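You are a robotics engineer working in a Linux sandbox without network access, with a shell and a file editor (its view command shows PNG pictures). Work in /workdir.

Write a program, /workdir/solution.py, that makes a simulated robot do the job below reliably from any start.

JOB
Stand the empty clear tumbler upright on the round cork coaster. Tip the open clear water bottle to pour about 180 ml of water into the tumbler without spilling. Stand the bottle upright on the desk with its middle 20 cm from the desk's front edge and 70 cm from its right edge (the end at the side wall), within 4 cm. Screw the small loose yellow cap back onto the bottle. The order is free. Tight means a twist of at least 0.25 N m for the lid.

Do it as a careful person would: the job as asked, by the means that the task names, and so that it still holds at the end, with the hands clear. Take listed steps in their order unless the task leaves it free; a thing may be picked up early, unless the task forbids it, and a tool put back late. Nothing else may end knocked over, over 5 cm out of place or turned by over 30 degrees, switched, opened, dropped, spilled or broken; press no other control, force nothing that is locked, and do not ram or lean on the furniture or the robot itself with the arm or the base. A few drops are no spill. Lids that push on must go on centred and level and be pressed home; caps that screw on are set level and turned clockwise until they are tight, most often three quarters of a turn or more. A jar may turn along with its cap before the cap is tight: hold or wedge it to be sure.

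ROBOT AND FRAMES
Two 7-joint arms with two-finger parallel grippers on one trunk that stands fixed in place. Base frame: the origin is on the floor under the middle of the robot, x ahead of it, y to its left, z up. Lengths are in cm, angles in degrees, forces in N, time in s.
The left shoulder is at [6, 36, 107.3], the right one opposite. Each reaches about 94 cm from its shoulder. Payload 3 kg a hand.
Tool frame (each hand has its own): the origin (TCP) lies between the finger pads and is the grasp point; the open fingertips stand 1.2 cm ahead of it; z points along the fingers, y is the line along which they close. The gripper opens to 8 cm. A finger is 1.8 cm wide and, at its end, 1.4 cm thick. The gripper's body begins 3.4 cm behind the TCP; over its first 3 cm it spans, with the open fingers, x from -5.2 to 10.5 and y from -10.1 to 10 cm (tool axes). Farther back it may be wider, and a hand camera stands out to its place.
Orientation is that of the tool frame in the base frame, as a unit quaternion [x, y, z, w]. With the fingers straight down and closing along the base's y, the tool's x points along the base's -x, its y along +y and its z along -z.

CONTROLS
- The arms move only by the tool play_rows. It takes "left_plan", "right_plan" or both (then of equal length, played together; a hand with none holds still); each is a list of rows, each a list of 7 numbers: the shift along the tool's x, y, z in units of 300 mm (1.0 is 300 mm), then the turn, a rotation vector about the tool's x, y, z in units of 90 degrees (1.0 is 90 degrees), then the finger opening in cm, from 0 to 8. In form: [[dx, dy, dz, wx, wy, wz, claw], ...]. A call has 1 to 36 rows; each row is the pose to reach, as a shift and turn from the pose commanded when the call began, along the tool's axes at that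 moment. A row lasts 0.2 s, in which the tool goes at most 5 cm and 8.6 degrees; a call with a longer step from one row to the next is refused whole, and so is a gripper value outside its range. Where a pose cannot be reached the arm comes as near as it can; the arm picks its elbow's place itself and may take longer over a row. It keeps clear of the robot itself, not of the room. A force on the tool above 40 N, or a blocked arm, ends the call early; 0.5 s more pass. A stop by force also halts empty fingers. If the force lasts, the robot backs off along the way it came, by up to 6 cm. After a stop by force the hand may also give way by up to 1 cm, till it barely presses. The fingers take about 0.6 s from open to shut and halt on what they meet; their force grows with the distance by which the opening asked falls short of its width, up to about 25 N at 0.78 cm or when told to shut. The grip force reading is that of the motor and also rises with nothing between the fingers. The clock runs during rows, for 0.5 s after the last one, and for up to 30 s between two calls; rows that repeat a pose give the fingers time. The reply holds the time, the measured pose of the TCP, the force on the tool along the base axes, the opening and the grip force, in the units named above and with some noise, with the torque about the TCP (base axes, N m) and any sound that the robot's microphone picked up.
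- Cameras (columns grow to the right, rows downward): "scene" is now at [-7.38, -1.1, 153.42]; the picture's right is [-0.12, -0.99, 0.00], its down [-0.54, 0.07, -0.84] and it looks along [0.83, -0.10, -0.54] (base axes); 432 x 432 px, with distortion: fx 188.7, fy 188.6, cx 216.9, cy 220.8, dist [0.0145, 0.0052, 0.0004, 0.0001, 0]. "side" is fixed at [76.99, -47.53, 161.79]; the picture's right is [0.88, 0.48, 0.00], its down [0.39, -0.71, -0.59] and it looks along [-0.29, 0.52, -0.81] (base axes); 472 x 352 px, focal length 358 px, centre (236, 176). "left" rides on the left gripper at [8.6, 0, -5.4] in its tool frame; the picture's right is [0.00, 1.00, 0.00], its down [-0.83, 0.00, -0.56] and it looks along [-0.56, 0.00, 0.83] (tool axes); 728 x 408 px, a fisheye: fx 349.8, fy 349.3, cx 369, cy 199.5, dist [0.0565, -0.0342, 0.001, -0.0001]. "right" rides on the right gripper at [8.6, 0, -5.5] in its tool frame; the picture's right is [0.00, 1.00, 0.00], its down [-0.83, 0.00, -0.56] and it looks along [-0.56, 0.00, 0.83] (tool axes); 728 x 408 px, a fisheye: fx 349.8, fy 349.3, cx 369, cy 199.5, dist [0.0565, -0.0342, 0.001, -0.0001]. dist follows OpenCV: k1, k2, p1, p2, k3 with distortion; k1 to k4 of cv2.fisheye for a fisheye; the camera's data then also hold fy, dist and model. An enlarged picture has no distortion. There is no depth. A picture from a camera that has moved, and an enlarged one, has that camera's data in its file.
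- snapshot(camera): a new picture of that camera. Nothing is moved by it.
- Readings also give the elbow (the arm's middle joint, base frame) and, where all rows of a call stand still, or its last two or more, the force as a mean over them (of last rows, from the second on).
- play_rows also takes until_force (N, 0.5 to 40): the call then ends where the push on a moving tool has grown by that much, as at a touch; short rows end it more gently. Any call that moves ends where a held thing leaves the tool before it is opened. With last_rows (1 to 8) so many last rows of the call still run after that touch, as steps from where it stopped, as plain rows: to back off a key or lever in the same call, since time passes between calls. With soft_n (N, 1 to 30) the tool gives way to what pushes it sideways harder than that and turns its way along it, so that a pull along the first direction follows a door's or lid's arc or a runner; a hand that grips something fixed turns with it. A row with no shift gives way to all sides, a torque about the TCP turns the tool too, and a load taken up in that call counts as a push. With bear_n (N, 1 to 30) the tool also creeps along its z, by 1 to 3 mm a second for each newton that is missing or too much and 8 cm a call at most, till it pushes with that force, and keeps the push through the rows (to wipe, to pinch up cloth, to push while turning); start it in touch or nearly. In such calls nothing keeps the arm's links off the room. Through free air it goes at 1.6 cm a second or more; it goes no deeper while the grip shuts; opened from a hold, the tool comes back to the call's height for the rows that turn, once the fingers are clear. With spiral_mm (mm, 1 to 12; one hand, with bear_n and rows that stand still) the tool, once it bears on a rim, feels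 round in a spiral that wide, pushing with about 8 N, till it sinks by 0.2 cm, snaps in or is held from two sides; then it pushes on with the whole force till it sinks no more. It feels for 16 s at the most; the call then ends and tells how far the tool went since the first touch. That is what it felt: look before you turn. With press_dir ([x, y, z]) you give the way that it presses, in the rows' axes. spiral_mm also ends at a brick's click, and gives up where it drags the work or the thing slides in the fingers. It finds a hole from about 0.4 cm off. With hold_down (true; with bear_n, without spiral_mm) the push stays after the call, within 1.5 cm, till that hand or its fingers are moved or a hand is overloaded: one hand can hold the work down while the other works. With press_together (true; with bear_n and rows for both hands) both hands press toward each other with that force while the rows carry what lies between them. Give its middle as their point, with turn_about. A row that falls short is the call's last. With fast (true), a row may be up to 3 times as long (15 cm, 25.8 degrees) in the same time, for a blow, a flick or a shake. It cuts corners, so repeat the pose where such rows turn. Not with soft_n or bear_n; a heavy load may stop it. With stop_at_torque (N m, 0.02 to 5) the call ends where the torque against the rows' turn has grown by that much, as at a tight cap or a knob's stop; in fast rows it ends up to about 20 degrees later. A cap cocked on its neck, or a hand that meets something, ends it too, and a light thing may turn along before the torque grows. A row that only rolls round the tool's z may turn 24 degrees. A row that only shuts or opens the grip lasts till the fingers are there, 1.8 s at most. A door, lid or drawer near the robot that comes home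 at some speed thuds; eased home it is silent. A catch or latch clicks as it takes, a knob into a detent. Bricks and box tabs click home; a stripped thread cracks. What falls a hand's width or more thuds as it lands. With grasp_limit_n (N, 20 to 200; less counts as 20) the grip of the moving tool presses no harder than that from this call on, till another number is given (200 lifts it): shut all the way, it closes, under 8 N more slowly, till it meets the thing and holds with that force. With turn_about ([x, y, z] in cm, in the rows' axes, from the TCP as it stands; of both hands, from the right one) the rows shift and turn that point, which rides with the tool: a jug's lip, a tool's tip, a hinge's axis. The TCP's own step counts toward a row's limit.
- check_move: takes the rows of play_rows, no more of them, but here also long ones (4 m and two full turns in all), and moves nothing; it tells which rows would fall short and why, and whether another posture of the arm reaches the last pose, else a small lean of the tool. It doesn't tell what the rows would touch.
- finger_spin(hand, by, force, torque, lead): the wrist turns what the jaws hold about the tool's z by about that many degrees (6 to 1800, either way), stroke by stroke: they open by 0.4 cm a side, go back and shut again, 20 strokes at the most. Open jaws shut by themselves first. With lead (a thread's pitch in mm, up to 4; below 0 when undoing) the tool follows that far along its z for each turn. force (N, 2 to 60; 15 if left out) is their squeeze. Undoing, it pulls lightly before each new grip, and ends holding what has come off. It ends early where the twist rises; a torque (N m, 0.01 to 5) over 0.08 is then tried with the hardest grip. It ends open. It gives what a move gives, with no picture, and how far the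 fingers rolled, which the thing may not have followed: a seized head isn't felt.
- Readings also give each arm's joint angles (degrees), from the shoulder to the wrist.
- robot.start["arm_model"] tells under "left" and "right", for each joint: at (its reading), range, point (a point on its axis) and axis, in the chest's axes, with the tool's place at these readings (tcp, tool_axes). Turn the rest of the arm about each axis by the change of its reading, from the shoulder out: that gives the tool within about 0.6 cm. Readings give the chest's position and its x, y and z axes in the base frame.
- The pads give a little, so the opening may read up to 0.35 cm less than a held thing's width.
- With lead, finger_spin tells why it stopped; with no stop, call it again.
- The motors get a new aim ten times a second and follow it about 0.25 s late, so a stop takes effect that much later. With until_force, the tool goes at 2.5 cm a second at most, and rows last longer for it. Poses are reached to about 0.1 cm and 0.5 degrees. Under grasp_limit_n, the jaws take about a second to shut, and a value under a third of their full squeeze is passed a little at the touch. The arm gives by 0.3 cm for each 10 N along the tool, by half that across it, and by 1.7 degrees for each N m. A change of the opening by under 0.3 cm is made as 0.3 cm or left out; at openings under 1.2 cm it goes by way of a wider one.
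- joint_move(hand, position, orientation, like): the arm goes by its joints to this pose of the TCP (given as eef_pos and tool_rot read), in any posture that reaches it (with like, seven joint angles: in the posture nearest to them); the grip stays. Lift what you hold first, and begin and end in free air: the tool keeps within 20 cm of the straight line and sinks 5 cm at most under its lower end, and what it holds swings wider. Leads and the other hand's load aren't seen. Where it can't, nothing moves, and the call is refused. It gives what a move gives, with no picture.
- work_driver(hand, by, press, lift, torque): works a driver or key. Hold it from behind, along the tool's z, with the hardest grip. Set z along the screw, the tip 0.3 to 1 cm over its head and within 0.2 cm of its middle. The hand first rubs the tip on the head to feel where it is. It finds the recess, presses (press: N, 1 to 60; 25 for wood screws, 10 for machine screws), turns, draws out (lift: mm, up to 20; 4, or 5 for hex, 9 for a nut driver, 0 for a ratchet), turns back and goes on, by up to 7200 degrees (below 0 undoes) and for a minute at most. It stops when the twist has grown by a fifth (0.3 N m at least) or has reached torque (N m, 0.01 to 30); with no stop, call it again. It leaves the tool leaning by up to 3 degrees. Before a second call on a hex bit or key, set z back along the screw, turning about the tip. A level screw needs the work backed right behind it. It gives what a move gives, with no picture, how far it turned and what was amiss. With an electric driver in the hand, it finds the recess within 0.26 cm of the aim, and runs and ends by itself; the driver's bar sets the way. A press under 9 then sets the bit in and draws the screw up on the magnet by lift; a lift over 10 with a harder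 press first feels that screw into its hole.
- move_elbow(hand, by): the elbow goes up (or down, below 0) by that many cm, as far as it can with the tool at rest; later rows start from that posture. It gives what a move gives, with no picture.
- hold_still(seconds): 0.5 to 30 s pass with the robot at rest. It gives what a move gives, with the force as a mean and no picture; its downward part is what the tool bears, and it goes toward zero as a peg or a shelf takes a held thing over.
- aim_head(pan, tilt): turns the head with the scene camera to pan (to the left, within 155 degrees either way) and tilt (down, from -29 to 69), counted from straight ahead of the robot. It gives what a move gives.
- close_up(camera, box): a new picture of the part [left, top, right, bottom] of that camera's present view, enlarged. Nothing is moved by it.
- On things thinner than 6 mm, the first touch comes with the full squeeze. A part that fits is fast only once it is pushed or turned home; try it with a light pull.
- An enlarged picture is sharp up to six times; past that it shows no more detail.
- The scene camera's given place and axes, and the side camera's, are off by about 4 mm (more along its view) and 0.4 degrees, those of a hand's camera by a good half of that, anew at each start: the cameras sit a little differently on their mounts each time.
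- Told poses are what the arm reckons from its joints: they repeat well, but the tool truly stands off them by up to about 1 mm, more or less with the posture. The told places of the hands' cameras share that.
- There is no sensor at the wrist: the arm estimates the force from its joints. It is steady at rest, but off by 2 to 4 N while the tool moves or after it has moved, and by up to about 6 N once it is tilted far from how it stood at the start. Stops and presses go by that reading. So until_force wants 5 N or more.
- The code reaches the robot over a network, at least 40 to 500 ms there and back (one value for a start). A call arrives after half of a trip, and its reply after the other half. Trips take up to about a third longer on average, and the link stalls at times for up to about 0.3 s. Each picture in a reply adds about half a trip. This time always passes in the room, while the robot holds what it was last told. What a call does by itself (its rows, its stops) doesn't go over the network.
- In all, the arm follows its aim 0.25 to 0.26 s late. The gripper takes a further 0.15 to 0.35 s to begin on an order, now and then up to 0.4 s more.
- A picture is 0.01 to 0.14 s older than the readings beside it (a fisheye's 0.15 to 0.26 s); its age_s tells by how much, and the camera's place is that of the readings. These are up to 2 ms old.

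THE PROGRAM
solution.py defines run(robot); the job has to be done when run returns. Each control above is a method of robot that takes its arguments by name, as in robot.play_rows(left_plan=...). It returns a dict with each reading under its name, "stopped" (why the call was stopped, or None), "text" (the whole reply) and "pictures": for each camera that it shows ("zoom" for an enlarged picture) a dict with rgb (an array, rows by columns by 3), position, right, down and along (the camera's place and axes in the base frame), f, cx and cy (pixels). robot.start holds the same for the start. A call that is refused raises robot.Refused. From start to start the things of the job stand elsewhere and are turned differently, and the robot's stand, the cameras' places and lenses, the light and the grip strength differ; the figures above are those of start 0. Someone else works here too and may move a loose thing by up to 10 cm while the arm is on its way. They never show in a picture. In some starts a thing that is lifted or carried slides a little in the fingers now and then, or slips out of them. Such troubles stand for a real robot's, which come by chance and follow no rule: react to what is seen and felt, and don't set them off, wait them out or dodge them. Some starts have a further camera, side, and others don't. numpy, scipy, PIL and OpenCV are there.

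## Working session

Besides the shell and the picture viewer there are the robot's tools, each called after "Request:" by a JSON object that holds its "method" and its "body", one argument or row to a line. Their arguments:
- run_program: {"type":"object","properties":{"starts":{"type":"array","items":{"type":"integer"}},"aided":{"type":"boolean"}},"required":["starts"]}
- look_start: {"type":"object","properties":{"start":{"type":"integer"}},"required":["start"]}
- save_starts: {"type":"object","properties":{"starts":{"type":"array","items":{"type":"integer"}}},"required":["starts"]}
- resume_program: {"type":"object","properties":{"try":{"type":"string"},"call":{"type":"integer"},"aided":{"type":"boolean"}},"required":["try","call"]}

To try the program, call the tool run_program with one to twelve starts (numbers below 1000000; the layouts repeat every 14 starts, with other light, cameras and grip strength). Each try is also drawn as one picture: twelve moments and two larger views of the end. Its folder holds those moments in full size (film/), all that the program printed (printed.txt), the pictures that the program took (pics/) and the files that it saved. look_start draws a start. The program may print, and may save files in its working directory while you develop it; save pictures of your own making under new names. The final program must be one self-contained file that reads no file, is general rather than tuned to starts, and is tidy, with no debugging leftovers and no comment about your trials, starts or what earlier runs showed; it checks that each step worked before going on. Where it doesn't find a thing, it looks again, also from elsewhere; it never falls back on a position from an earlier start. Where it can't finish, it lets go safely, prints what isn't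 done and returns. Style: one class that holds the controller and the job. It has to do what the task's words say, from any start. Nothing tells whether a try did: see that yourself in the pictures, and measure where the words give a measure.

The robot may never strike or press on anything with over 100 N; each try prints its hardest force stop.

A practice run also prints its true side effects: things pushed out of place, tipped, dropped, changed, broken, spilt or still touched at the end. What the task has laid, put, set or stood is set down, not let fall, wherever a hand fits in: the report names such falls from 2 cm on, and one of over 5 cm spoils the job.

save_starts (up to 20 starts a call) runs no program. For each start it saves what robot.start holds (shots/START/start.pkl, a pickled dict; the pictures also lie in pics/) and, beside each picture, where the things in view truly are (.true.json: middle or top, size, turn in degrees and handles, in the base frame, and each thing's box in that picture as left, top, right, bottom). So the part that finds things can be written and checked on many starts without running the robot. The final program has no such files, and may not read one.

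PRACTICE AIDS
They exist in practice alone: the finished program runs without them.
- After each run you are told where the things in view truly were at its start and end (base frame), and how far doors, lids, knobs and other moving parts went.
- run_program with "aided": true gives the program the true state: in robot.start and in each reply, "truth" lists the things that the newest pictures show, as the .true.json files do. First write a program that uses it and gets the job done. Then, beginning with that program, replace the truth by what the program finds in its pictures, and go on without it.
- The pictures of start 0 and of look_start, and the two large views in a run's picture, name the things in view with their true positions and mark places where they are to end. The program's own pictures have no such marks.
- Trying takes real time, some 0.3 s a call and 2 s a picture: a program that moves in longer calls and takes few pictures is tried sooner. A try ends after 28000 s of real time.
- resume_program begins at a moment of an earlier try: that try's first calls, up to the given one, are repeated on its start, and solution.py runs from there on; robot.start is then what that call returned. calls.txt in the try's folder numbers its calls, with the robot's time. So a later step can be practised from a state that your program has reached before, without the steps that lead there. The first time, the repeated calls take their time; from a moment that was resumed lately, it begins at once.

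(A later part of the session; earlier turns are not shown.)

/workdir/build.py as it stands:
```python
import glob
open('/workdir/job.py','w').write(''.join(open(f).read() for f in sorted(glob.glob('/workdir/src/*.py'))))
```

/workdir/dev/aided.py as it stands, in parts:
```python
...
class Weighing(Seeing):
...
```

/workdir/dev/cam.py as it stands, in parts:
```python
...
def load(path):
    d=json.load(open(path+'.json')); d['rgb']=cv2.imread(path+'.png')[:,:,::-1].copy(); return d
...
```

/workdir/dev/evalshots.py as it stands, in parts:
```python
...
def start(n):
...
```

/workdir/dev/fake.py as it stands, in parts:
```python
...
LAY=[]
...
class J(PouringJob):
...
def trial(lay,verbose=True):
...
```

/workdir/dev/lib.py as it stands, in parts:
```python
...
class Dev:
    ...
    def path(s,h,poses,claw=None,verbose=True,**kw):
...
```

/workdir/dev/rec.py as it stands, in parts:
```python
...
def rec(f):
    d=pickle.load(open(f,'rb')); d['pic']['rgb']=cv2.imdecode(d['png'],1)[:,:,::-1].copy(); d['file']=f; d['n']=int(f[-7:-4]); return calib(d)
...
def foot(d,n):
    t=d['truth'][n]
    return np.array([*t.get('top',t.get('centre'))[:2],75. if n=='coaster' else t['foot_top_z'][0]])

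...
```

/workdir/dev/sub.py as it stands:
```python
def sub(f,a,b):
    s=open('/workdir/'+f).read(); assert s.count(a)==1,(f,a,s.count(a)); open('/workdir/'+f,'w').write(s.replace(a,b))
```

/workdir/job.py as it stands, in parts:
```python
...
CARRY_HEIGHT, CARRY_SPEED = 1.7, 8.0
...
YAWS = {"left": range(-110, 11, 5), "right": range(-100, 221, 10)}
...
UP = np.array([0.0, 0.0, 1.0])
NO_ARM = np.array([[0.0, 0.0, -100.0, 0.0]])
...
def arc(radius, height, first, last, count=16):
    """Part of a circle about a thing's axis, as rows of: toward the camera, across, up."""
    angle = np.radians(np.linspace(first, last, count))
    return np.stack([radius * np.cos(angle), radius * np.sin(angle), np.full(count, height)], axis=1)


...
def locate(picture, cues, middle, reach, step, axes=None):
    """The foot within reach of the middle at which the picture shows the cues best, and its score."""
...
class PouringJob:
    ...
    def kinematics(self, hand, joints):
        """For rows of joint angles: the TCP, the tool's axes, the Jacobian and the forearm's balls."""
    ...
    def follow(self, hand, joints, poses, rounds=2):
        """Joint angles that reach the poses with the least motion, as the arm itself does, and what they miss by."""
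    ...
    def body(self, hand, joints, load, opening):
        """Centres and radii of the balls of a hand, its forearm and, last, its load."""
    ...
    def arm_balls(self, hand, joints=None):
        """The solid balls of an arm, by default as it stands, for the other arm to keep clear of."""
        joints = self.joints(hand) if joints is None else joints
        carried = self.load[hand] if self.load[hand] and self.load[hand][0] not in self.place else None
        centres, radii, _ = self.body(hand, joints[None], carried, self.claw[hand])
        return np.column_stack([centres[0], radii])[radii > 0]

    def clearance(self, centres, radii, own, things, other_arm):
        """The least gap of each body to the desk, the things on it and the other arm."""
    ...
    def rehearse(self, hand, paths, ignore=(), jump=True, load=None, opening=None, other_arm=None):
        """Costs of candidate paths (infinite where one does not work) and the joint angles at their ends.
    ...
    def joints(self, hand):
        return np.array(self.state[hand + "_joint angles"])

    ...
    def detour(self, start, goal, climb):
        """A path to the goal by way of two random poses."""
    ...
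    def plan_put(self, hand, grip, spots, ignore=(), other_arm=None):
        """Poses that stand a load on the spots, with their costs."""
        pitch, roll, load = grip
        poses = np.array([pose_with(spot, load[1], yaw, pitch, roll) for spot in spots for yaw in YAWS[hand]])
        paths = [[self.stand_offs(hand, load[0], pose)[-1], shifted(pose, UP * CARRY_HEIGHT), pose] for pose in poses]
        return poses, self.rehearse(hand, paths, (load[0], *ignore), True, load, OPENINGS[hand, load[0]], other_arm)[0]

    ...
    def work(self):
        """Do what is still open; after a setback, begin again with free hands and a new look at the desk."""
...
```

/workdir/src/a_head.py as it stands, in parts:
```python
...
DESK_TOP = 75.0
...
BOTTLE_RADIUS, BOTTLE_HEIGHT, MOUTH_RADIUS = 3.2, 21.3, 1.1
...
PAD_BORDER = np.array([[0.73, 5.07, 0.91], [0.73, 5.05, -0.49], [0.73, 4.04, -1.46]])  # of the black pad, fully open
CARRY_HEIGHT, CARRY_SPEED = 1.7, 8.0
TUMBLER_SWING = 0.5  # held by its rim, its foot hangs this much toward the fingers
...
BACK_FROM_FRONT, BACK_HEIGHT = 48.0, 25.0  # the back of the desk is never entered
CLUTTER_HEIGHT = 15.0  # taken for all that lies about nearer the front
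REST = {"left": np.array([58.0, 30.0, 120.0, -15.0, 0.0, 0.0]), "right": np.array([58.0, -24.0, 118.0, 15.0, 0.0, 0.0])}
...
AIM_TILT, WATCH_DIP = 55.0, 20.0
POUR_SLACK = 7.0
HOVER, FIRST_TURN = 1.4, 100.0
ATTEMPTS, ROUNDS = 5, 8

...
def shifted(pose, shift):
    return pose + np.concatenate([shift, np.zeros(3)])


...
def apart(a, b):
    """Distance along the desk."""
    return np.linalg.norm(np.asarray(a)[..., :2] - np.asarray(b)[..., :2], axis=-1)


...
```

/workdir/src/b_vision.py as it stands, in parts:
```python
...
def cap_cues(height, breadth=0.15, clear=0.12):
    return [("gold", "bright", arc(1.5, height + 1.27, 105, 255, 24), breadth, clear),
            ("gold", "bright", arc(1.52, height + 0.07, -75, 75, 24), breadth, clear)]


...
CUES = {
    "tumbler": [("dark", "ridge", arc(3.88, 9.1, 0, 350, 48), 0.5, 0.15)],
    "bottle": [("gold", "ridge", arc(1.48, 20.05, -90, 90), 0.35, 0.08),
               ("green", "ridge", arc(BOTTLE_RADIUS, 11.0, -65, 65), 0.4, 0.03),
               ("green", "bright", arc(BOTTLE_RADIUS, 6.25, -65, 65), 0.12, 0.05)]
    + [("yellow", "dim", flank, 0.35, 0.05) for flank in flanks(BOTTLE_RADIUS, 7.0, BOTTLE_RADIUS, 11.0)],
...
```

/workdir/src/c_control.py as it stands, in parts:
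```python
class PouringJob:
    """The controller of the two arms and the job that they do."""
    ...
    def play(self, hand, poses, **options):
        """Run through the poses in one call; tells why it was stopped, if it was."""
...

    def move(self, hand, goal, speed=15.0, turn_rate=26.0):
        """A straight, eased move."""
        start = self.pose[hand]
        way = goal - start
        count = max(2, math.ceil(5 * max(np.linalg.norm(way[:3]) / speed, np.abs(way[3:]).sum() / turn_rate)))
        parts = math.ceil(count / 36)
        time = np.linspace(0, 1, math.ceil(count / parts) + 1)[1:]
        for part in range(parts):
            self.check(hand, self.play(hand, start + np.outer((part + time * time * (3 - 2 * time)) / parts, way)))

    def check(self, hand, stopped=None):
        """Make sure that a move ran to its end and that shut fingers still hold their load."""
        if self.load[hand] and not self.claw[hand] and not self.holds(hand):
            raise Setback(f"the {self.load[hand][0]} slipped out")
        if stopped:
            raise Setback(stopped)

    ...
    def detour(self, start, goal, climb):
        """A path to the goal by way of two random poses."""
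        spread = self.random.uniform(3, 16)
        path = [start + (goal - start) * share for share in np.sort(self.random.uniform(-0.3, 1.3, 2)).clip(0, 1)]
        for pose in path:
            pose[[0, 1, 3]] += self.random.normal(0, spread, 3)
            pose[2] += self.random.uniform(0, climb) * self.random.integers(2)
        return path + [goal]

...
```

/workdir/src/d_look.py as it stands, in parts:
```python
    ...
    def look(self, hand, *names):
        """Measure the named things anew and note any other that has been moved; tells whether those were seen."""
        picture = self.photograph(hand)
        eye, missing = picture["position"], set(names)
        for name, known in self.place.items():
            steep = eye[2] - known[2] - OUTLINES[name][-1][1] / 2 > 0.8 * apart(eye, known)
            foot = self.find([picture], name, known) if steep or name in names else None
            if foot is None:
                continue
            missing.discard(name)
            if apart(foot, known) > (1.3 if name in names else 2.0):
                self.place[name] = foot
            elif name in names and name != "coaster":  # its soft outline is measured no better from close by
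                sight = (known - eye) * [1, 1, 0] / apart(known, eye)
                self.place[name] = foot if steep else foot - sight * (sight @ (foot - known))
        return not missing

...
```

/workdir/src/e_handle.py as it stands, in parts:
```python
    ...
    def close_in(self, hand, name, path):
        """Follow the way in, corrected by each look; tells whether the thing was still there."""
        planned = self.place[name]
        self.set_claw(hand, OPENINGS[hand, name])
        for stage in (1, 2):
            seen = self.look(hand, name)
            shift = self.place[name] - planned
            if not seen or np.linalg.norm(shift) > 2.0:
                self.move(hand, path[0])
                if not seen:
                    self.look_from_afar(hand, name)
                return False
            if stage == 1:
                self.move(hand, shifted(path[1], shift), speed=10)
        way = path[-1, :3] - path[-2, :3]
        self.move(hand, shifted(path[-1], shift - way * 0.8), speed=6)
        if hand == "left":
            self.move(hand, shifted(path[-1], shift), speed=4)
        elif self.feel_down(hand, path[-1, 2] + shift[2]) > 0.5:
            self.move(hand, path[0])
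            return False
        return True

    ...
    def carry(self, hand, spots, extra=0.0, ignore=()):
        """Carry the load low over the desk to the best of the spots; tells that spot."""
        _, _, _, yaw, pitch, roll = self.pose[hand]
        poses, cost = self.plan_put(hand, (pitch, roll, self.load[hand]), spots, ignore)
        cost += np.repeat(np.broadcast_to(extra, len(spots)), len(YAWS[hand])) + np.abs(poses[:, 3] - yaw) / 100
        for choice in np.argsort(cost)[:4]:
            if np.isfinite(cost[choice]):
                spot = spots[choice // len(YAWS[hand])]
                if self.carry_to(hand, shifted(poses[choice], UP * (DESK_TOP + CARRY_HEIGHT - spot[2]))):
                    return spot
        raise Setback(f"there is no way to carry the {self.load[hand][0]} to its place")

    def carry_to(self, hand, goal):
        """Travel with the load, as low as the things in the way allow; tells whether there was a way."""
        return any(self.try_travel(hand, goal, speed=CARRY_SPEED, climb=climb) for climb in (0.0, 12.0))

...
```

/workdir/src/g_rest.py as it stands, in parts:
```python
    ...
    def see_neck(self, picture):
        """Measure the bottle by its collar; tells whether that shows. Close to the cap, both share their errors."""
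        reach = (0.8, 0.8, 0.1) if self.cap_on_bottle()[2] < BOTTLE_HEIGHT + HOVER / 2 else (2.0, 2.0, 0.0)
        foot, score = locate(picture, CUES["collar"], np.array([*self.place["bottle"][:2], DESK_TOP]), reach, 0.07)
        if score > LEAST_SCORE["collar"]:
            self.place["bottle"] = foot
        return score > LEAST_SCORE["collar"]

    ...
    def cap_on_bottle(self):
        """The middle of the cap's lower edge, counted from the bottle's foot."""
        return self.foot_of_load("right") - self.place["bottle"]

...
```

```bash
cd /workdir/dev; cat > evalneck2.py <<'E'
import sys,os; os.environ['OMP_NUM_THREADS']='1'; sys.path[:0]=['/workdir/dev']
from rec import *
import job,glob
from job import *
from multiprocessing import Pool
def cues(k): return [("gold","bright",arc(1.5*k,1.27,105,255,24),.05,.3),("gold","bright",arc(1.52*k,.07,-75,75,24),.05,.3)]
V=[(1,1.545,85),(1.008,1.545,85),(1.008,1.545,60),(1.012,1.53,70)]
def one(f):
    d=rec(f)
    if not d['truth']['cap'] or d['truth']['cap']['tilt']>3 or 'cap' not in d['seen']: return
    b=foot(d,'bottle'); true=np.array(d['truth']['cap']['centre'])-UP*.66-b
    if true[2]<20.55 or true[2]>24: return
    p,R=d['meas']['right']; out=[]
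    for k,r,a in V:
        cap,sc=locate(d['pic'],cues(k),p+R@d['load']['right'][1],(.7,.7,1.),.07)
        ft,s=locate(d['pic'],[("yellow","bright",arc(r,19.87,-a,a,40),.05,.3)],np.array([*d['place']['bottle'][:2],75]),(.8,.8,0),.07); e=cap-ft-true
        v=(b-d['pic']['position'])*[1,1,0]; v/=np.linalg.norm(v)
        out+=[e@v,e@np.cross(UP,v),e[2],min(s,sc)]
    return f[14:].split('/')[0],out
if __name__=='__main__':
    F=[f for f in sorted(glob.glob('/workdir/runs/0[2-9]*/rec_*.pkl')) if pickle.load(open(f,'rb'))['tag'].startswith('see_cap')]
    with Pool(2) as Q: R=[r for r in Q.map(one,F) if r]
    names=sorted({n for n,o in R}); M=np.array([np.mean([o for m,o in R if m==n],0) for n in names])
    for n,m in zip(names,M): print(n,m.reshape(-1,4)[:,:3].ravel())
    print('mean',M.mean(0)); print('sd',M.std(0))
E
python evalneck2.py
```

```text
021_start10 [-0.11 -0.04  0.04 -0.06 -0.04  0.01 -0.06 -0.06  0.01 -0.01 -0.05 -0.01]
021_start3 [-0.16  0.07  0.08 -0.11  0.07  0.05 -0.32  0.07  0.05 -0.08  0.08  0.03]
021_start4 [-0.11 -0.06  0.1  -0.05 -0.06  0.06 -0.25 -0.06  0.06 -0.01 -0.05  0.04]
021_start7 [-0.16 -0.02  0.13 -0.11 -0.02  0.1  -0.32 -0.02  0.1  -0.07 -0.01  0.08]
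022_start100 [ 0.02 -0.04  0.13  0.09 -0.03  0.09  0.08 -0.01  0.09  0.13 -0.03  0.07]
022_start101 [-0.09  0.    0.11 -0.04  0.01  0.08 -0.03  0.01  0.08  0.01  0.01  0.06]
022_start103 [-0.08  0.08 -0.03 -0.03  0.08 -0.07 -0.04  0.1  -0.07  0.04  0.09 -0.1 ]
022_start106 [-0.09  0.08  0.13 -0.04  0.08  0.09 -0.04  0.11  0.09 -0.01  0.1   0.08]
023_start100 [-0.12  0.13  0.15 -0.08  0.13  0.11 -0.09  0.14  0.11 -0.05  0.13  0.1 ]
023_start101 [ 0.1   0.01  0.03  0.12  0.01  0.01  0.13  0.01  0.01  0.19  0.01 -0.02]
023_start103 [ 0.    0.08  0.04  0.05  0.08  0.01  0.04  0.09  0.01  0.09  0.08 -0.01]
023_start106 [-0.05 -0.01  0.11  0.01 -0.01  0.07 -0.   -0.    0.07  0.04  0.01  0.06]
024_start112 [-0.12 -0.04  0.11 -0.07 -0.03  0.07 -0.33 -0.03  0.07 -0.02 -0.03  0.05]
024_start113 [-0.04 -0.09  0.03 -0.   -0.08  0.   -0.2  -0.1   0.    0.05 -0.09 -0.02]
024_start114 [-0.09 -0.02  0.07 -0.04 -0.02  0.04 -0.06 -0.03  0.04  0.01 -0.02  0.02]
024_start115 [-0.17 -0.    0.11 -0.13 -0.01  0.08 -0.41 -0.01  0.08 -0.09 -0.    0.06]
024_start116 [-0.08  0.02  0.1  -0.02  0.01  0.06 -0.29  0.01  0.06  0.02  0.02  0.04]
024_start117 [-0.11  0.03  0.07 -0.06  0.03  0.03 -0.36  0.04  0.03 -0.02  0.04  0.02]
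024_start118 [-0.05 -0.03  0.05  0.   -0.03  0.01  0.   -0.03  0.01  0.04 -0.03 -0.  ]
024_start119 [-0.09  0.04  0.1  -0.04  0.04  0.06 -0.31  0.04  0.06  0.01  0.06  0.05]
024_start120 [-0.06 -0.07  0.09 -0.   -0.07  0.06 -0.29 -0.08  0.06  0.04 -0.06  0.04]
024_start121 [-0.07  0.05  0.07 -0.03  0.05  0.03 -0.31  0.05  0.03  0.01  0.05  0.02]
024_start122 [-0.08 -0.    0.05 -0.03  0.    0.02 -0.31  0.    0.02  0.01  0.02 -0.01]
024_start123 [-0.06 -0.   -0.05 -0.   -0.   -0.08 -0.2  -0.01 -0.08  0.05  0.   -0.1 ]
mean [-0.08  0.01  0.08  0.51 -0.03  0.01  0.04  0.51 -0.17  0.01  0.04  0.51  0.02  0.01  0.02  0.51]
sd [0.06 0.05 0.05 0.03 0.06 0.05 0.05 0.03 0.16 0.06 0.05 0.03 0.06 0.06 0.05 0.03]
```

```bash
cd /workdir; cut -c1-200 runs/024_start119/log.txt | head -14; cat dev/batch.py; cat dev/fake.py
```

```text
[6] t=7 w=21 survey {'coaster': [69.7, -6.8], 'tumbler': [75.7, -42.7], 'bottle': [81.9, 13.9], 'cap': [73.9, 5.4]} err {'coaster': (-0.2, -0.1, 0.0), 'tumbler': (-0.1, -0.3, 0.0), 'bottle': (-0.1, -0
[14] t=26 w=55 took right cap [73.95  5.53 76.51 20.   12.    0.  ] 3.08
[17] t=36 w=74 down right [ 82.85 -30.01  74.98] 3.08
[29] t=55 w=112 took right tumbler [ 79.31 -41.34  82.1  -70.     0.     0.  ] 0.53
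[35] t=65 w=142 down right [69.66 -6.92 75.79] 0.49
[39] t=71 w=155 MOVED? coaster [69.66 -6.84 75.  ] -> [69.82 -5.52 75.  ]
[39] t=71 w=155 look right ('tumbler', 'coaster') True {'coaster': (-0.1, 1.2, 0.0), 'tumbler': (-0.1, -0.0, 0.0)}
[41] t=75 w=166 MOVED? coaster [69.82 -5.52 75.  ] -> [69.66 -7.09 75.  ]
[41] t=75 w=166 look right () True {'coaster': (-0.1, 1.2, 0.0)}
[46] t=86 w=181 look left ('bottle',) True {'coaster': (-0.1, 1.2, 0.0), 'bottle': (0.2, -0.0, 0.0)}
[48] t=89 w=188 look left ('bottle',) True {'coaster': (-0.1, 1.2, 0.0), 'bottle': (0.3, 0.1, 0.0)}
[51] t=94 w=197 took left bottle [ 82.03  14.54  83.   -45.    90.   180.  ] 5.93
[52] t=94 w=202 MOVED? coaster [69.82 -5.52 75.  ] -> [69.63 -7.12 75.  ]
[52] t=94 w=202 look right () True {'coaster': (-0.1, 1.2, 0.0)}
import sys,os; os.environ['OMP_NUM_THREADS']='1'; sys.path[:0]=['/workdir/dev']
from fake import *
from multiprocessing import Pool
RAD=dict(tumbler=4,coaster=5,bottle=3.2,cap=1.6)
def varied(k):
    r=np.random.default_rng(k); lay=LAY[k%14]
    if k<14: return lay
    while True:
        n=r.choice(list(RAD)); a=r.uniform(0,6.283); p=np.array(lay[n])+r.uniform(5,10)*np.array([np.cos(a),np.sin(a)])
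        if p[0]>lay['desk'][0]-42.5+RAD[n]+.5 and all(np.linalg.norm(p-lay[o])>RAD[n]+RAD[o]+1.5 for o in RAD if o!=n): return {**lay,n:p.round(1).tolist()}
def one(k): return k,trial(varied(k))
if __name__=='__main__':
    for a in sys.argv[3:]: exec(a,job.__dict__)
    with Pool(2) as p: res=p.map(one,range(int(sys.argv[1]),int(sys.argv[2])),1)
    bad=[(k,r) for k,r in res if not r.startswith('ok')]
    for k,r in bad: print(k,r[:260],{n:v for n,v in varied(k).items() if v!=LAY[k%14][n]})
    print('failed',len(bad),'of',len(res))
    open('/tmp/batch.txt','w').write('\n'.join(f'{k} {r}' for k,r in res))
"""kinematic stand-in for the robot, to test the planner offline"""
import sys,pickle,copy,time,json,glob; sys.path[:0]=['/workdir','/workdir/dev']
import numpy as np, job, kin
from job import *
np.set_printoptions(precision=1,suppress=True,linewidth=200)
START=pickle.load(open('/workdir/shots/0/start.pkl','rb'))
LAY=[]
for s in range(14):
    th={}
    for f in glob.glob(f'/workdir/shots/{s}/pics/*.true.json'):
        for t in json.load(open(f))['things']: th[t['name']]=t.get('centre',t.get('top'))[:2]
    th.setdefault('lid',{2:[74,.7],3:[69,1],4:[69,5.4],5:[69,5.9],6:[69,3],10:[64,8],13:[64,8]}.get(s))
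    LAY.append(dict(tumbler=th['tumbler'],coaster=th['coaster'],bottle=th['water bottle'],cap=th['lid'],desk=th['desk']))
ROOM=np.load('/workdir/dev/room.npy')
class Fake:
    Refused=ValueError
    def __init__(s): s.start=copy.deepcopy({k:v for k,v in START.items() if k!='pictures'}); s.st=dict(s.start); s.t=0; s.calls=0
    def put(s,h,q):
        p,R,_,_=s.job.kinematics(h,q[None]); s.st[h+'_joint angles']=q.tolist(); s.st[h+'_eef_pos']=p[0].tolist(); s.st[h+'_tool_rot']=Rotation.from_matrix(R[0]).as_quat().tolist()
    def play_rows(s,left_plan=None,right_plan=None,**kw):
        h='left' if left_plan else 'right'; rows=np.array(left_plan or right_plan); assert len(rows)<=36
        p=np.array(s.st[h+'_eef_pos']); R=Rotation.from_quat(s.st[h+'_tool_rot']); q=np.array(s.st[h+'_joint angles'])
        P=p+R.apply(rows[:,:3]*30); RR=R*Rotation.from_rotvec(rows[:,3:6]*90,degrees=True)
        assert np.linalg.norm(np.diff(np.vstack([p,P]),axis=0),axis=1).max()<5.0
        assert np.degrees((Rotation.concatenate([R,RR])[:-1].inv()*RR).magnitude()).max()<8.6
        import warnings; warnings.simplefilter('ignore')
        for a,e in zip(P,RR.as_euler('ZYZ',degrees=True)):
            q=s.job.follow(h,q[None],np.array([[*a,e[0],180-e[1],e[2]]]),3)[0][0]
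        s.put(h,q); s.st['stopped']=None; s.t+=len(rows)*.2+.6; s.calls+=1
        s.st[h+'_opening']=rows[-1,6] or s.job.width(h)
        return dict(s.st)
    def joint_move(s,hand,position,orientation,like):
        q=kin.ik(hand,position,Rotation.from_quat(orientation).as_matrix(),.5); s.put(hand,q[np.argmin(np.linalg.norm(q-like,axis=1))]); s.st['stopped']=None; return dict(s.st)
    def move_elbow(s,hand,by):
        j=s.job; q=j.joints(hand)[None]; z0=j.kinematics(hand,q)[3][0,-1,2]
        for _ in range(40):
            n=np.linalg.svd(j.kinematics(hand,q)[2][0])[2][-1]*2
            e=j.kinematics(hand,np.vstack([q+n,q-n]))[3][:,-1,2]; q=j.follow(hand,q+n*(1 if e[0]>e[1] else -1),j.pose[hand][None])[0]
            if e.max()>z0+by: break
        s.put(hand,q[0]); j.log.append('elbow'); return dict(s.st)
class J(PouringJob):
    def look(s,hand,*names): return True
    def width(s,h): return np.mean(GRIPPED[h,s.taking[h]])
    def take(s,hand,name,*a,**k):
        s.taking[hand]=name; super().take(hand,name,*a,**k); s.log.append(f"{hand[0]}:{name}{s.pose[hand][3:5]}")
    def set_down(s,hand,h):
        super().set_down(hand,h); s.log.append(f"put{s.foot_of_load(hand)[:2]}y{s.pose[hand][3]:.0f}")
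    def plan_pour(s):
        r=super().plan_pour(); s.log.append(f"pour{r[0]} view{r[1][3]:.0f},{apart(r[1],s.place['tumbler']):.0f}"); return r
    def pour(s,side):
        s.tilt_to(side,60,20); s.tilt_to(side,93,20); s.tilt_to(side,0,30); s.poured=180
    def photograph(s,*a): return None
    def box_around(s,*a): return None
    def see_cap(s,*a,**k): return True
    def seat_cap(s,box): s.log.append(f"capyaw{s.pose['right'][3]:.0f}"); s.move('right',shifted(s.pose['right'],-UP*2.6)); return True
    def screw_cap(s,box): s.move('right',s.pose['right']-[0,0,0,100,0,0]); return True
    def feel_down(s,hand,height,beyond=0,speed=1): return super().feel_down(hand,height,0,speed)
def trial(lay,verbose=True):
    f=Fake(); j=f.job=J(f); j.taking={}; j.log=[]
    j.front=lay['desk'][0]-42.5; j.goal=np.array([j.front+20,lay['desk'][1]-12,75])
    j.place={k:np.array([*v,75.]) for k,v in lay.items() if k!='desk'}
    j.wall=lay['desk'][1]-82; j.room=ROOM
    t=time.time(); res='ok'
    try:
        j.rest('left'); j.rest('right')
        for st in (j.place_tumbler,j.pour_water,j.fit_cap,j.place_bottle): st()
        j.rest('right')
    except Setback as e: res=f'FAIL {st.__name__}: {e}'
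    return f"{res} cpu{time.time()-t:.0f} sim{f.t:.0f} n{f.calls} | "+' '.join(j.log)
if __name__=='__main__':
    for i in map(int,sys.argv[1:]): print(i,trial(LAY[i]),flush=True)
```

```bash
cd /workdir; cat > /tmp/e.py <<'E'
import sys; sys.path.insert(0,'/workdir/dev')
from sub import sub
sub('src/b_vision.py','arc(1.5, height + 1.27','arc(1.52, height + 1.27')
sub('src/b_vision.py','arc(1.52, height + 0.07','arc(1.54, height + 0.07')
sub('src/g_rest.py','''        reach = (0.8, 0.8, 0.1) if self.cap_on_bottle()[2] < BOTTLE_HEIGHT + HOVER / 2 else (2.0, 2.0, 0.0)
        foot, score = locate(picture, CUES["collar"], np.array([*self.place["bottle"][:2], DESK_TOP]), reach, 0.07)
''','''        foot, score = locate(picture, CUES["collar"], self.place["bottle"], (2.0, 2.0, 0), 0.07)
''')
sub('src/d_look.py','''            if apart(foot, known) > (1.3 if name in names else 2.0):
                self.place[name] = foot
            elif name in names and name != "coaster":  # its soft outline is measured no better from close by
''','''            sharp = name in names and name != "coaster"  # its soft outline is measured no better from close by
            if apart(foot, known) > (1.3 if sharp else MOVED):
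                self.place[name] = foot
            elif sharp:
''')
sub('src/a_head.py','POUR_SLACK = 7.0\n','POUR_SLACK = 7.0\nMOVED = 2.0  # a thing that is seen this far from its known place has been moved\n')
sub('src/e_handle.py','''        """Follow the way in, corrected by each look; tells whether the thing was still there."""
        planned = self.place[name]
''','''        """Follow the way in, corrected by each look; tells whether all still stood as it was planned."""
        planned = dict(self.place)
''')
sub('src/e_handle.py','''            shift = self.place[name] - planned
            if not seen or np.linalg.norm(shift) > 2.0:
''','''            shift = self.place[name] - planned[name]
            if not seen or any(apart(self.place[thing], planned[thing]) > MOVED for thing in planned):
''')
sub('src/e_handle.py','''self.move(hand, shifted(path[1], shift), speed=10)''','''self.move(hand, shifted(path[1], shift), speed=5, until_force=15)''')
sub('src/c_control.py','''    def move(self, hand, goal, speed=15.0, turn_rate=26.0):''','''    def move(self, hand, goal, speed=15.0, **options):''')
sub('src/c_control.py','''np.abs(way[3:]).sum() / turn_rate)))''','''np.abs(way[3:]).sum() / TURN_RATE)))''')
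sub('src/c_control.py','''            self.check(hand, self.play(hand, start + np.outer((part + time * time * (3 - 2 * time)) / parts, way)))
''','''            shares = (part + time * time * (3 - 2 * time)) / parts
            self.check(hand, self.play(hand, start + np.outer(shares, way), **options))
''')
sub('src/a_head.py','CARRY_HEIGHT, CARRY_SPEED = 1.7, 8.0','CARRY_HEIGHT, CARRY_SPEED, TURN_RATE = 1.7, 8.0, 26.0')
sub('src/c_control.py','''"""A path to the goal by way of two random poses."""''','''"""A path to the goal by way of two random poses over the desk."""''')
sub('src/c_control.py','''            pose[2] += self.random.uniform(0, climb) * self.random.integers(2)
''','''            pose[0] = max(pose[0], min(self.front + 3, start[0], goal[0]))
            pose[2] += self.random.uniform(0, climb) * self.random.integers(2)
''')
E
python /tmp/e.py; python build.py; cd dev; time python batch.py 0 14; cut -c1-330 /tmp/batch.txt | sed -n 2p
```

```text
1 FAIL pour_water: there is no way to carry the bottle to its place cpu12 sim97 n44 | r:cap[10.  0.] put[ 72. -36.]y20 r:tumbler[20.  0.] put[63.7 13.7]y20 l:bottle[-90.  90.] pour(-45, 1) view60,12 elbow {}
failed 1 of 14
1 FAIL pour_water: there is no way to carry the bottle to its place cpu12 sim97 n44 | r:cap[10.  0.] put[ 72. -36.]y20 r:tumbler[20.  0.] put[63.7 13.7]y20 l:bottle[-90.  90.] pour(-45, 1) view60,12 elbow
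real	0m48.834s
user	1m29.785s
sys	0m0.535s
```

```bash
cd /workdir/dev; cat > /tmp/d.py <<'E'
import sys; sys.path.insert(0,'/workdir/dev')
from fake import *
import fake
o=J.try_travel
def tt(s,hand,goal,**k):
    r=o(s,hand,goal,**k)
    if hand=='left' and s.poured:
        print(s.pose[hand],goal,k,r,s.joints('left'))
        if not r:
            c,q=s.rehearse(hand,[[goal]]); print('   jump',c,q)
    return r
J.try_travel=tt
print(trial(LAY[1]))
E
python /tmp/d.py
```

```text
[ 74.8  25.4  84.7 -45.   90.  180. ] [ 63.7  -5.8  84.7 -30.   90.  180. ] {'speed': 8.0, 'climb': 0.0} False [-54.5  74.3  61.5 105.2  97.7  30.9   1.5]
   jump [2.] [[-28.4  86.1  64.8 111.5 157.   57.3 -60.1]]
[ 74.8  25.4  84.7 -45.   90.  180. ] [ 63.7  -5.8  84.7 -30.   90.  180. ] {'speed': 8.0, 'climb': 12.0} False [-54.5  74.3  61.5 105.2  97.7  30.9   1.5]
   jump [2.] [[-28.4  86.1  64.8 111.5 157.   57.3 -60.1]]
[ 74.8  25.4  84.7 -45.   90.  180. ] [ 63.6  -5.8  84.7 -25.   90.  180. ] {'speed': 8.0, 'climb': 0.0} False [-54.5  74.3  61.5 105.2  97.7  30.9   1.5]
   jump [2.2] [[-27.8  88.   65.3 112.4 159.6  63.5 -63.5]]
[ 74.8  25.4  84.7 -45.   90.  180. ] [ 63.6  -5.8  84.7 -25.   90.  180. ] {'speed': 8.0, 'climb': 12.0} False [-54.5  74.3  61.5 105.2  97.7  30.9   1.5]
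   jump [2.2] [[-27.8  88.   65.3 112.4 159.6  63.5 -63.5]]
[ 74.8  25.4  84.7 -45.   90.  180. ] [ 63.7  -9.8  84.7 -30.   90.  180. ] {'speed': 8.0, 'climb': 0.0} False [-54.5  74.3  61.5 105.2  97.7  30.9   1.5]
   jump [2.2] [[-22.2  87.3  65.4 106.5 159.2  58.3 -61.1]]
[ 74.8  25.4  84.7 -45.   90.  180. ] [ 63.7  -9.8  84.7 -30.   90.  180. ] {'speed': 8.0, 'climb': 12.0} False [-54.5  74.3  61.5 105.2  97.7  30.9   1.5]
   jump [2.2] [[-22.2  87.3  65.4 106.5 159.2  58.3 -61.1]]
[ 74.8  25.4  84.7 -45.   90.  180. ] [ 63.6  -5.9  84.7 -20.   90.  180. ] {'speed': 8.0, 'climb': 0.0} False [-54.5  74.3  61.5 105.2  97.7  30.9   1.5]
   jump [inf] [[-26.8  89.8  65.9 113.  161.6  69.8 -66.3]]
[ 74.8  25.4  84.7 -45.   90.  180. ] [ 63.6  -5.9  84.7 -20.   90.  180. ] {'speed': 8.0, 'climb': 12.0} False [-54.5  74.3  61.5 105.2  97.7  30.9   1.5]
   jump [inf] [[-26.8  89.8  65.9 113.  161.6  69.8 -66.3]]
FAIL pour_water: there is no way to carry the bottle to its place cpu12 sim97 n44 | r:cap[10.  0.] put[ 72. -36.]y20 r:tumbler[20.  0.] put[63.7 13.7]y20 l:bottle[-90.  90.] pour(-45, 1) view60,12 elbow
```

```bash
cd /workdir/dev; cat > /tmp/d.py <<'E'
import sys; sys.path.insert(0,'/workdir/dev')
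from fake import *
import fake
o=J.try_travel
def tt(s,hand,goal,**k):
    r=o(s,hand,goal,**k)
    if hand=='left' and s.poured and not r:
        print(s.arm['left']['limits'].T)
        a=s.pose[hand]; q=s.joints(hand)[None]; W=[a,shifted(a,UP*12),shifted(goal,UP*12),goal]
        for u,v in zip(W,W[1:]):
            for p in np.linspace(u,v,9)[1:]:
                for _ in range(3): q,m=s.follow(hand,q,p[None],2)
                c,rd,own=s.body(hand,q,s.load[hand],0)
                print(p,q[0],m,s.clearance(c,rd,own,s.place,s.arm_balls('right')),s.clearance(c,rd,own,{},NO_ARM))
        sys.exit()
    return r
J.try_travel=tt
print(trial(LAY[1]))
E
python /tmp/d.py
```

```text
[[-164.  -99. -164.   27. -164.  -33. -209.]
 [ 164.   99.  164.  174.  164.  179.  119.]]
[ 74.8  25.4  86.2 -45.   90.  180. ] [-55.2  72.9  62.7 106.2  98.5  30.2   1.9] [0.] [3.] [5.7]
[ 74.8  25.4  87.7 -45.   90.  180. ] [-55.9  71.5  63.9 107.1  99.3  29.5   2.3] [0.] [3.] [7.2]
[ 74.8  25.4  89.2 -45.   90.  180. ] [-56.6  70.1  65.2 107.9 100.1  28.7   2.8] [0.] [3.7] [8.7]
[ 74.8  25.4  90.7 -45.   90.  180. ] [-57.3  68.8  66.4 108.6 100.8  28.    3.4] [0.] [3.9] [10.2]
[ 74.8  25.4  92.2 -45.   90.  180. ] [-58.   67.5  67.7 109.3 101.5  27.3   4.1] [0.] [5.2] [11.7]
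[ 74.8  25.4  93.7 -45.   90.  180. ] [-58.7  66.1  69.  109.9 102.1  26.6   4.8] [0.] [5.2] [13.2]
[ 74.8  25.4  95.2 -45.   90.  180. ] [-59.3  64.8  70.3 110.4 102.6  25.9   5.7] [0.] [5.8] [14.7]
[ 74.8  25.4  96.7 -45.   90.  180. ] [-60.   63.5  71.6 110.8 103.1  25.2   6.6] [0.] [7.3] [16.2]
[ 73.4  21.5  96.7 -43.1  90.  180. ] [-58.2  64.6  72.9 112.2 116.1  24.3  -6.5] [0.] [5.3] [16.2]
[ 72.   17.6  96.7 -41.2  90.  180. ] [-55.3  63.6  72.3 113.8 128.9  26.7 -17.8] [0.] [3.9] [16.3]
[ 70.6  13.7  96.7 -39.4  90.  180. ] [-51.7  61.8  71.  115.7 139.9  31.1 -26.3] [0.] [3.9] [16.5]
[ 69.2   9.8  96.7 -37.5  90.  180. ] [-47.5  60.2  69.9 117.4 149.1  36.  -32.9] [0.] [3.9] [16.7]
[ 67.8   5.9  96.7 -35.6  90.  180. ] [-43.   59.2  69.  118.7 157.   41.1 -38.3] [0.] [3.9] [16.7]
[ 66.4   2.   96.7 -33.8  90.  180. ] [-38.1  58.9  68.3 119.3 163.8  46.3 -43. ] [0.] [5.1] [16.7]
[ 65.   -1.9  96.7 -31.9  90.  180. ] [-33.9  61.7  69.  119.2 164.   51.1 -49.4] [3.] [6.7] [16.9]
[ 63.7  -5.8  96.7 -30.   90.  180. ] [-30.9  69.2  71.8 118.3 164.   55.6 -59. ] [4.7] [4.8] [15.7]
[ 63.7  -5.8  95.2 -30.   90.  180. ] [-31.9  75.3  72.4 117.5 164.   55.4 -62.8] [3.] [2.4] [13.5]
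[ 63.7  -5.8  93.7 -30.   90.  180. ] [-32.1  79.2  72.2 116.8 164.   55.3 -64.6] [1.6] [2.6] [11.8]
[ 63.7  -5.8  92.2 -30.   90.  180. ] [-31.8  81.3  71.3 116.  164.   55.5 -64.8] [0.5] [2.8] [10.4]
[ 63.7  -5.8  90.7 -30.   90.  180. ] [-31.3  82.4  70.  115.3 163.2  55.8 -64. ] [0.] [2.9] [9.2]
[ 63.7  -5.8  89.2 -30.   90.  180. ] [-30.6  83.4  68.7 114.4 161.5  56.2 -63.2] [0.] [2.9] [8.1]
[ 63.7  -5.8  87.7 -30.   90.  180. ] [-30.   84.5  67.5 113.5 159.9  56.5 -62.3] [0.] [2.9] [6.9]
[ 63.7  -5.8  86.2 -30.   90.  180. ] [-29.3  85.5  66.3 112.5 158.3  56.9 -61.4] [0.] [2.7] [5.8]
[ 63.7  -5.8  84.7 -30.   90.  180. ] [-28.6  86.6  65.1 111.4 156.8  57.2 -60.5] [0.] [2.7] [4.7]
```

```bash
cd /workdir; cat > /tmp/e.py <<'E'
import sys; sys.path.insert(0,'/workdir/dev')
from sub import sub
sub('src/e_handle.py','''        for choice in np.argsort(cost)[:4]:
            if np.isfinite(cost[choice]):
                spot = spots[choice // len(YAWS[hand])]
                if self.carry_to(hand, shifted(poses[choice], UP * (DESK_TOP + CARRY_HEIGHT - spot[2]))):
                    return spot
''','''        while np.isfinite(cost.min()):
            choice = np.argmin(cost)
            spot = spots[choice // len(YAWS[hand])]
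            if self.carry_to(hand, shifted(poses[choice], UP * (DESK_TOP + CARRY_HEIGHT - spot[2]))):
                return spot
            cost[apart(poses, poses[choice]) + np.abs(poses[:, 3] - poses[choice, 3]) / 4 < 7] = np.inf
''')
E
python /tmp/e.py; python build.py; cd dev; time python batch.py 0 70; cut -c1-330 /tmp/batch.txt | sed -n 2p
```

```text
1 FAIL pour_water: there is no way to carry the bottle to its place cpu13 sim97 n44 | r:cap[10.  0.] put[ 72. -36.]y20 r:tumbler[20.  0.] put[63.7 13.7]y20 l:bottle[-90.  90.] pour(-45, 1) view60,12 elbow {}
15 FAIL pour_water: there is no way to carry the bottle to its place cpu12 sim97 n44 | r:cap[10.  0.] put[ 72. -36.]y20 r:tumbler[20.  0.] put[63.7 13.7]y20 l:bottle[-90.  90.] pour(-45, 1) view60,12 elbow {'cap': [71.7, -4.5]}
18 FAIL place_tumbler: the right hand can't get at the tumbler cpu2 sim32 n16 | r:cap[20.  0.] put[ 72. -36.]y20 {'coaster': [88.0, 5.3]}
29 FAIL pour_water: there is no way to carry the bottle to its place cpu12 sim96 n44 | r:cap[20.  0.] put[ 72. -36.]y20 r:tumbler[20.  0.] put[63.7 13.7]y20 l:bottle[-90.  90.] pour(-45, 1) view60,12 elbow {'cap': [61.4, 1.4]}
31 FAIL pour_water: the left hand can't get at the bottle cpu2 sim60 n31 | r:cap[10.  0.] put[ 66. -36.]y20 r:tumbler[20.  0.] put[ 64.9 -11.9]y20 {'bottle': [98.7, 16.0]}
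41 FAIL fit_cap: the right hand can't get at the cap cpu4 sim77 n37 | r:tumbler[10.  0.] put[62.7  0.2]y40 l:bottle[-40.  90.] pour(-60, 1) view50,12 put[75.  2.]y-85 {'bottle': [65.9, 14.0]}
50 FAIL place_tumbler: the right hand can't get at the tumbler cpu2 sim33 n16 | r:cap[20.  0.] put[ 72. -36.]y20 {'coaster': [83.8, 11.1]}
56 FAIL place_tumbler: the right hand can't get at the tumbler cpu3 sim32 n16 | r:cap[50. 12.] put[ 72. -36.]y70 {'coaster': [86.6, 2.3]}
57 FAIL pour_water: there is no way to carry the bottle to its place cpu11 sim101 n44 | r:cap[10.  0.] put[ 66. -36.]y20 r:tumbler[20.  0.] put[63.7 13.7]y20 l:bottle[-90.  90.] pour(-45, 1) view60,12 elbow {'tumbler': [69.2, -20.1]}
61 FAIL place_bottle: the coaster lies on the bottle's place cpu4 sim137 n63 | r:cap[40. 12.] put[ 72. -36.]y40 r:tumbler[40.  0.] put[80.6 -7.4]y40 l:bottle[-45.  90.] pour(-65, -1) view100,12 elbow put[ 64. -10.]y-65 r:cap[10.  0.] capyaw30 {'coaster': [80.6, -7.4]}
62 FAIL place_bottle: the coaster lies on the bottle's place cpu4 sim139 n64 | r:cap[60. 12.] put[ 72. -36.]y60 r:tumbler[60.  0.] put[ 79.4 -10.9]y60 l:bottle[-40.  90.] pour(-70, -1) view100,12 elbow put[ 64. -10.]y-65 r:cap[10.  0.] capyaw30 {'coaster': [79.4, -10.9]}
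failed 11 of 70
1 FAIL pour_water: there is no way to carry the bottle to its place cpu13 sim97 n44 | r:cap[10.  0.] put[ 72. -36.]y20 r:tumbler[20.  0.] put[63.7 13.7]y20 l:bottle[-90.  90.] pour(-45, 1) view60,12 elbow
real	3m29.480s
user	6m44.520s
sys	0m0.951s
```

```bash
cd /workdir/dev; cat > /tmp/d.py <<'E'
import sys; sys.path.insert(0,'/workdir/dev')
from fake import *
import fake
o=J.carry
def tt(s,hand,spots,extra=0,**k):
    if hand=='left':
        poses,cost=s.plan_put(hand,(90,180,s.load[hand]),spots); cost=cost.reshape(len(spots),-1)
        for sp,c,e in zip(spots,cost,extra):
            if np.isfinite(c.min()) or np.isfinite(e): print(sp[:2],'left %.1f'%c.min(),[y for y,v in zip(YAWS[hand],c) if np.isfinite(v)],'right %.1f'%e)
        print(s.place); sys.exit()
    return o(s,hand,spots,extra,**k)
J.carry=tt
print(trial(LAY[1]))
E
python /tmp/d.py
```

```text
[ 64. -22.] left 3.5 [-40, -35] right 3.6
[ 64. -18.] left 3.6 [-35] right 2.6
[ 64. -14.] left 2.6 [-35, -30] right 1.5
[ 64. -10.] left 2.1 [-35, -30, -25] right 1.2
[64. -6.] left 1.9 [-35, -30, -25, -20] right 1.1
[64. -2.] left 4.5 [-20, -15] right 1.0
[64.  2.] left inf [] right 0.9
[ 68. -22.] left 4.8 [-35] right 3.9
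[ 68. -18.] left inf [] right 2.8
[ 68. -14.] left inf [] right 1.7
[ 68. -10.] left inf [] right 1.2
[68. -6.] left 5.0 [-25] right 1.1
[68. -2.] left inf [] right 0.9
[68.  2.] left inf [] right 0.8
[ 72. -22.] left inf [] right 4.1
[ 72. -18.] left inf [] right 2.9
[ 72. -14.] left inf [] right 1.8
[ 72. -10.] left inf [] right 1.2
[72. -6.] left inf [] right 1.0
[72. -2.] left inf [] right 0.9
[72.  2.] left inf [] right 0.8
[ 76. -22.] left inf [] right 3.9
[ 76. -18.] left inf [] right 2.8
[ 76. -14.] left inf [] right 1.7
[ 76. -10.] left inf [] right 1.2
[76. -6.] left inf [] right 1.0
[76. -2.] left inf [] right 0.9
[76.  2.] left inf [] right 2.3
[76. 14.] left 6.0 [-100, -95, -90] right inf
[ 80. -22.] left inf [] right 3.5
[ 80. -18.] left inf [] right 2.5
[ 80. -14.] left inf [] right 1.5
[ 80. -10.] left inf [] right 1.2
[80.  2.] left 5.6 [-90, -85] right inf
[80.  6.] left 3.9 [-95, -90, -85, -80] right inf
[80. 10.] left 4.5 [-95, -90, -85, -80, -75] right inf
[80. 14.] left 5.1 [-95, -90, -85, -80, -75, -70, -65] right inf
{'coaster': array([63.7, 13.7, 75. ]), 'cap': array([ 72., -36.,  75.]), 'tumbler': array([63.7, 13.7, 75.6])}
```

```bash
cd /workdir/dev; cat > /tmp/d.py <<'E'
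import sys; sys.path.insert(0,'/workdir/dev')
from fake import *
import fake
o=J.carry
def tt(s,hand,spots,extra=0,**k):
    if hand=='left':
        q0=s.joints(hand)[None]
        for sign in (1,-1):
          q=q0.copy(); last=None
          for it in range(25):
            n=np.linalg.svd(s.kinematics(hand,q)[2][0])[2][-1]*4
            n=n*(sign*np.sign(n[1]) if last is None else np.sign(n@last)); last=n
            q=s.follow(hand,q+n,s.pose[hand][None])[0]
            if it%4: continue
            s.state['left_joint angles']=q[0].tolist()
            goal=np.array([63.7,-5.8,84.7,-30,90,180]); a=s.pose[hand]
            P=[[a,a,goal]]+[[shifted(a,UP*h),shifted(goal,UP*h),goal] for h in (8,10,12)]
            D=[s.detour(a,goal,12) for _ in range(300)]
            c=s.rehearse(hand,P+D,jump=False)[0]
            print(sign,q[0],'elbow z %.1f'%s.kinematics(hand,q)[3][0,-1,2],c[:4],np.isfinite(c[4:]).sum(),c.min().round(1))
        sys.exit()
    return o(s,hand,spots,extra,**k)
J.carry=tt
print(trial(LAY[1]))
E
python /tmp/d.py
```

```text
1 [-55.6  76.4  63.3 105.1  96.1  28.9   1.2] elbow z 119.1 [inf inf inf inf] 0 inf
1 [-59.4  85.2  69.9 104.9  88.9  20.7   0.6] elbow z 114.6 [inf inf inf inf] 1 5.9
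1 [-62.2  93.9  75.5 105.3  80.1  12.8   2.1] elbow z 110.0 [inf inf inf inf] 0 inf
1 [-63.9  99.   79.5 106.4  70.6   6.8   6. ] elbow z 107.2 [inf inf inf inf] 0 inf
1 [-64.5  99.   80.8 107.1  66.4   4.7   8.2] elbow z 107.3 [inf inf inf inf] 0 inf
1 [-64.7  99.   81.3 107.5  64.5   3.8   9.3] elbow z 107.4 [inf inf inf inf] 0 inf
1 [-64.8  99.   81.6 107.7  63.4   3.3  10. ] elbow z 107.4 [inf inf inf inf] 0 inf
-1 [-53.2  72.2  59.7 105.3  99.3  33.    1.9] elbow z 121.1 [inf inf inf inf] 0 inf
-1 [-47.7  64.3  51.9 105.9 105.1  40.9   4. ] elbow z 124.6 [inf inf inf inf] 0 inf
-1 [-40.9  57.6  43.3 106.6 110.5  48.3   6.6] elbow z 127.1 [inf inf inf inf] 0 inf
-1 [-33.   52.3  33.9 107.3 115.4  55.    9.4] elbow z 128.8 [inf inf inf inf] 0 inf
-1 [-24.3  48.4  24.  108.  119.9  61.   12.3] elbow z 129.7 [inf inf inf inf] 0 inf
-1 [-14.9  45.9  13.8 108.8 124.2  66.4  15.3] elbow z 130.0 [inf inf inf inf] 0 inf
-1 [ -5.3  44.7   3.3 109.5 128.5  71.3  18.4] elbow z 129.8 [inf inf inf inf] 0 inf
```

```bash
cd /workdir; cat > /tmp/e.py <<'E'
import sys; sys.path.insert(0,'/workdir/dev')
from sub import sub
sub('src/c_control.py','''"""A path to the goal by way of two random poses over the desk."""''','''"""A path to the goal by way of two random poses."""''')
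sub('src/c_control.py','''max(pose[0], min(self.front + 3, start[0], goal[0]))''','''max(pose[0], NEAREST_X)''')
sub('src/a_head.py','''CLUTTER_HEIGHT = 15.0''','''NEAREST_X = 47.0  # nearer the trunk, the arm is in its own way
CLUTTER_HEIGHT = 15.0''')
E
python /tmp/e.py; python build.py; cd dev; cat > /tmp/d.py <<'E'
import sys; sys.path.insert(0,'/workdir/dev')
from fake import *
o=J.move
def mv(s,hand,goal,*a,**k):
    o(s,hand,goal,*a,**k)
    if hand=='left' and s.poured and s.load['left']: print(goal,s.joints(hand))
J.move=mv
for seed in range(3):
    oi=PouringJob.__init__
    def init(s,r,seed=seed): oi(s,r); s.random=np.random.default_rng(seed)
    J.__init__=init
    print(trial(LAY[1]))
E
python /tmp/d.py; grep -n "63\]" ../runs/024_start113/calls.txt | head -2; sed -n 56,64p ../runs/024_start113/calls.txt | cut -c1-200
```

```text
[ 53.1  23.2  84.7 -54.6  90.  180. ] [-76.1  66.1  61.9 141.6  95.5  36.3  -9.3]
[ 50.9  -1.1  84.7 -37.5  90.  180. ] [-42.5  83.5  61.3 135.6 148.6  60.8 -61.7]
[ 63.7  -5.8  84.7 -30.   90.  180. ] [-29.   87.5  65.5 111.4 156.4  56.8 -61.3]
ok cpu8 sim179 n84 | r:cap[10.  0.] put[ 72. -36.]y20 r:tumbler[20.  0.] put[63.7 13.7]y20 l:bottle[-90.  90.] pour(-45, 1) view60,12 elbow put[64. -6.]y-30 r:cap[10.  0.] capyaw30 r:bottle[-30.   0.] put[ 78. -14.]y-30
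[ 47.   35.4  84.7 -48.1  90.  180. ] [-97.8  57.4  58.8 151.5  80.4  43.   -0.2]
[ 55.5  -2.4  84.7 -23.5  90.  180. ] [-39.   94.1  63.9 129.5 153.8  71.9 -72. ]
[ 63.7  -5.8  84.7 -30.   90.  180. ] [-31.1  92.8  67.8 110.8 154.5  54.7 -65.7]
ok cpu7 sim183 n84 | r:cap[10.  0.] put[ 72. -36.]y20 r:tumbler[20.  0.] put[63.7 13.7]y20 l:bottle[-90.  90.] pour(-45, 1) view60,12 elbow put[64. -6.]y-30 r:cap[10.  0.] capyaw30 r:bottle[-30.   0.] put[ 78. -14.]y-30
[ 52.6  22.1  84.7 -41.9  90.  180. ] [-75.6  67.7  60.5 144.7 117.8  41.8 -30.7]
[ 47.   10.5  84.7  -8.2  90.  180. ] [-56.8  92.7  51.7 153.1 144.7  93.5 -76.1]
[ 63.7  -5.8  84.7 -30.   90.  180. ] [-31.6  94.   68.3 110.7 154.   54.2 -66.8]
ok cpu7 sim179 n84 | r:cap[10.  0.] put[ 72. -36.]y20 r:tumbler[20.  0.] put[63.7 13.7]y20 l:bottle[-90.  90.] pour(-45, 1) view60,12 elbow put[64. -6.]y-30 r:cap[10.  0.] capyaw30 r:bottle[-30.   0.] put[ 78. -14.]y-30
56 95.9 s play_rows
57 97.9 s play_rows
58 99.0 s play_rows
59 103.0 s play_rows
60 104.2 s move_elbow
61 107.8 s play_rows
62 111.3 s play_rows
63 111.4 s snapshot
64 116.0 s play_rows
```

```bash
cd /workdir; cat > solution.py <<'E'
import sys; sys.path.insert(0,'/workdir/dev')
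import aided,contextlib,io
aided.job.ROUNDS=4
def run(robot):
    with open('log.txt','w') as f, contextlib.redirect_stdout(f): aided.Weighing(robot).work()
    L=open('log.txt').read().split('\n'); print('\n'.join([l[:250] for l in L if any(w in l for w in('SLIP','MOVED','Setback','heard','WEIGH','levels'))][:8]+L[-2:]))
E
```

```text
(no output)
```

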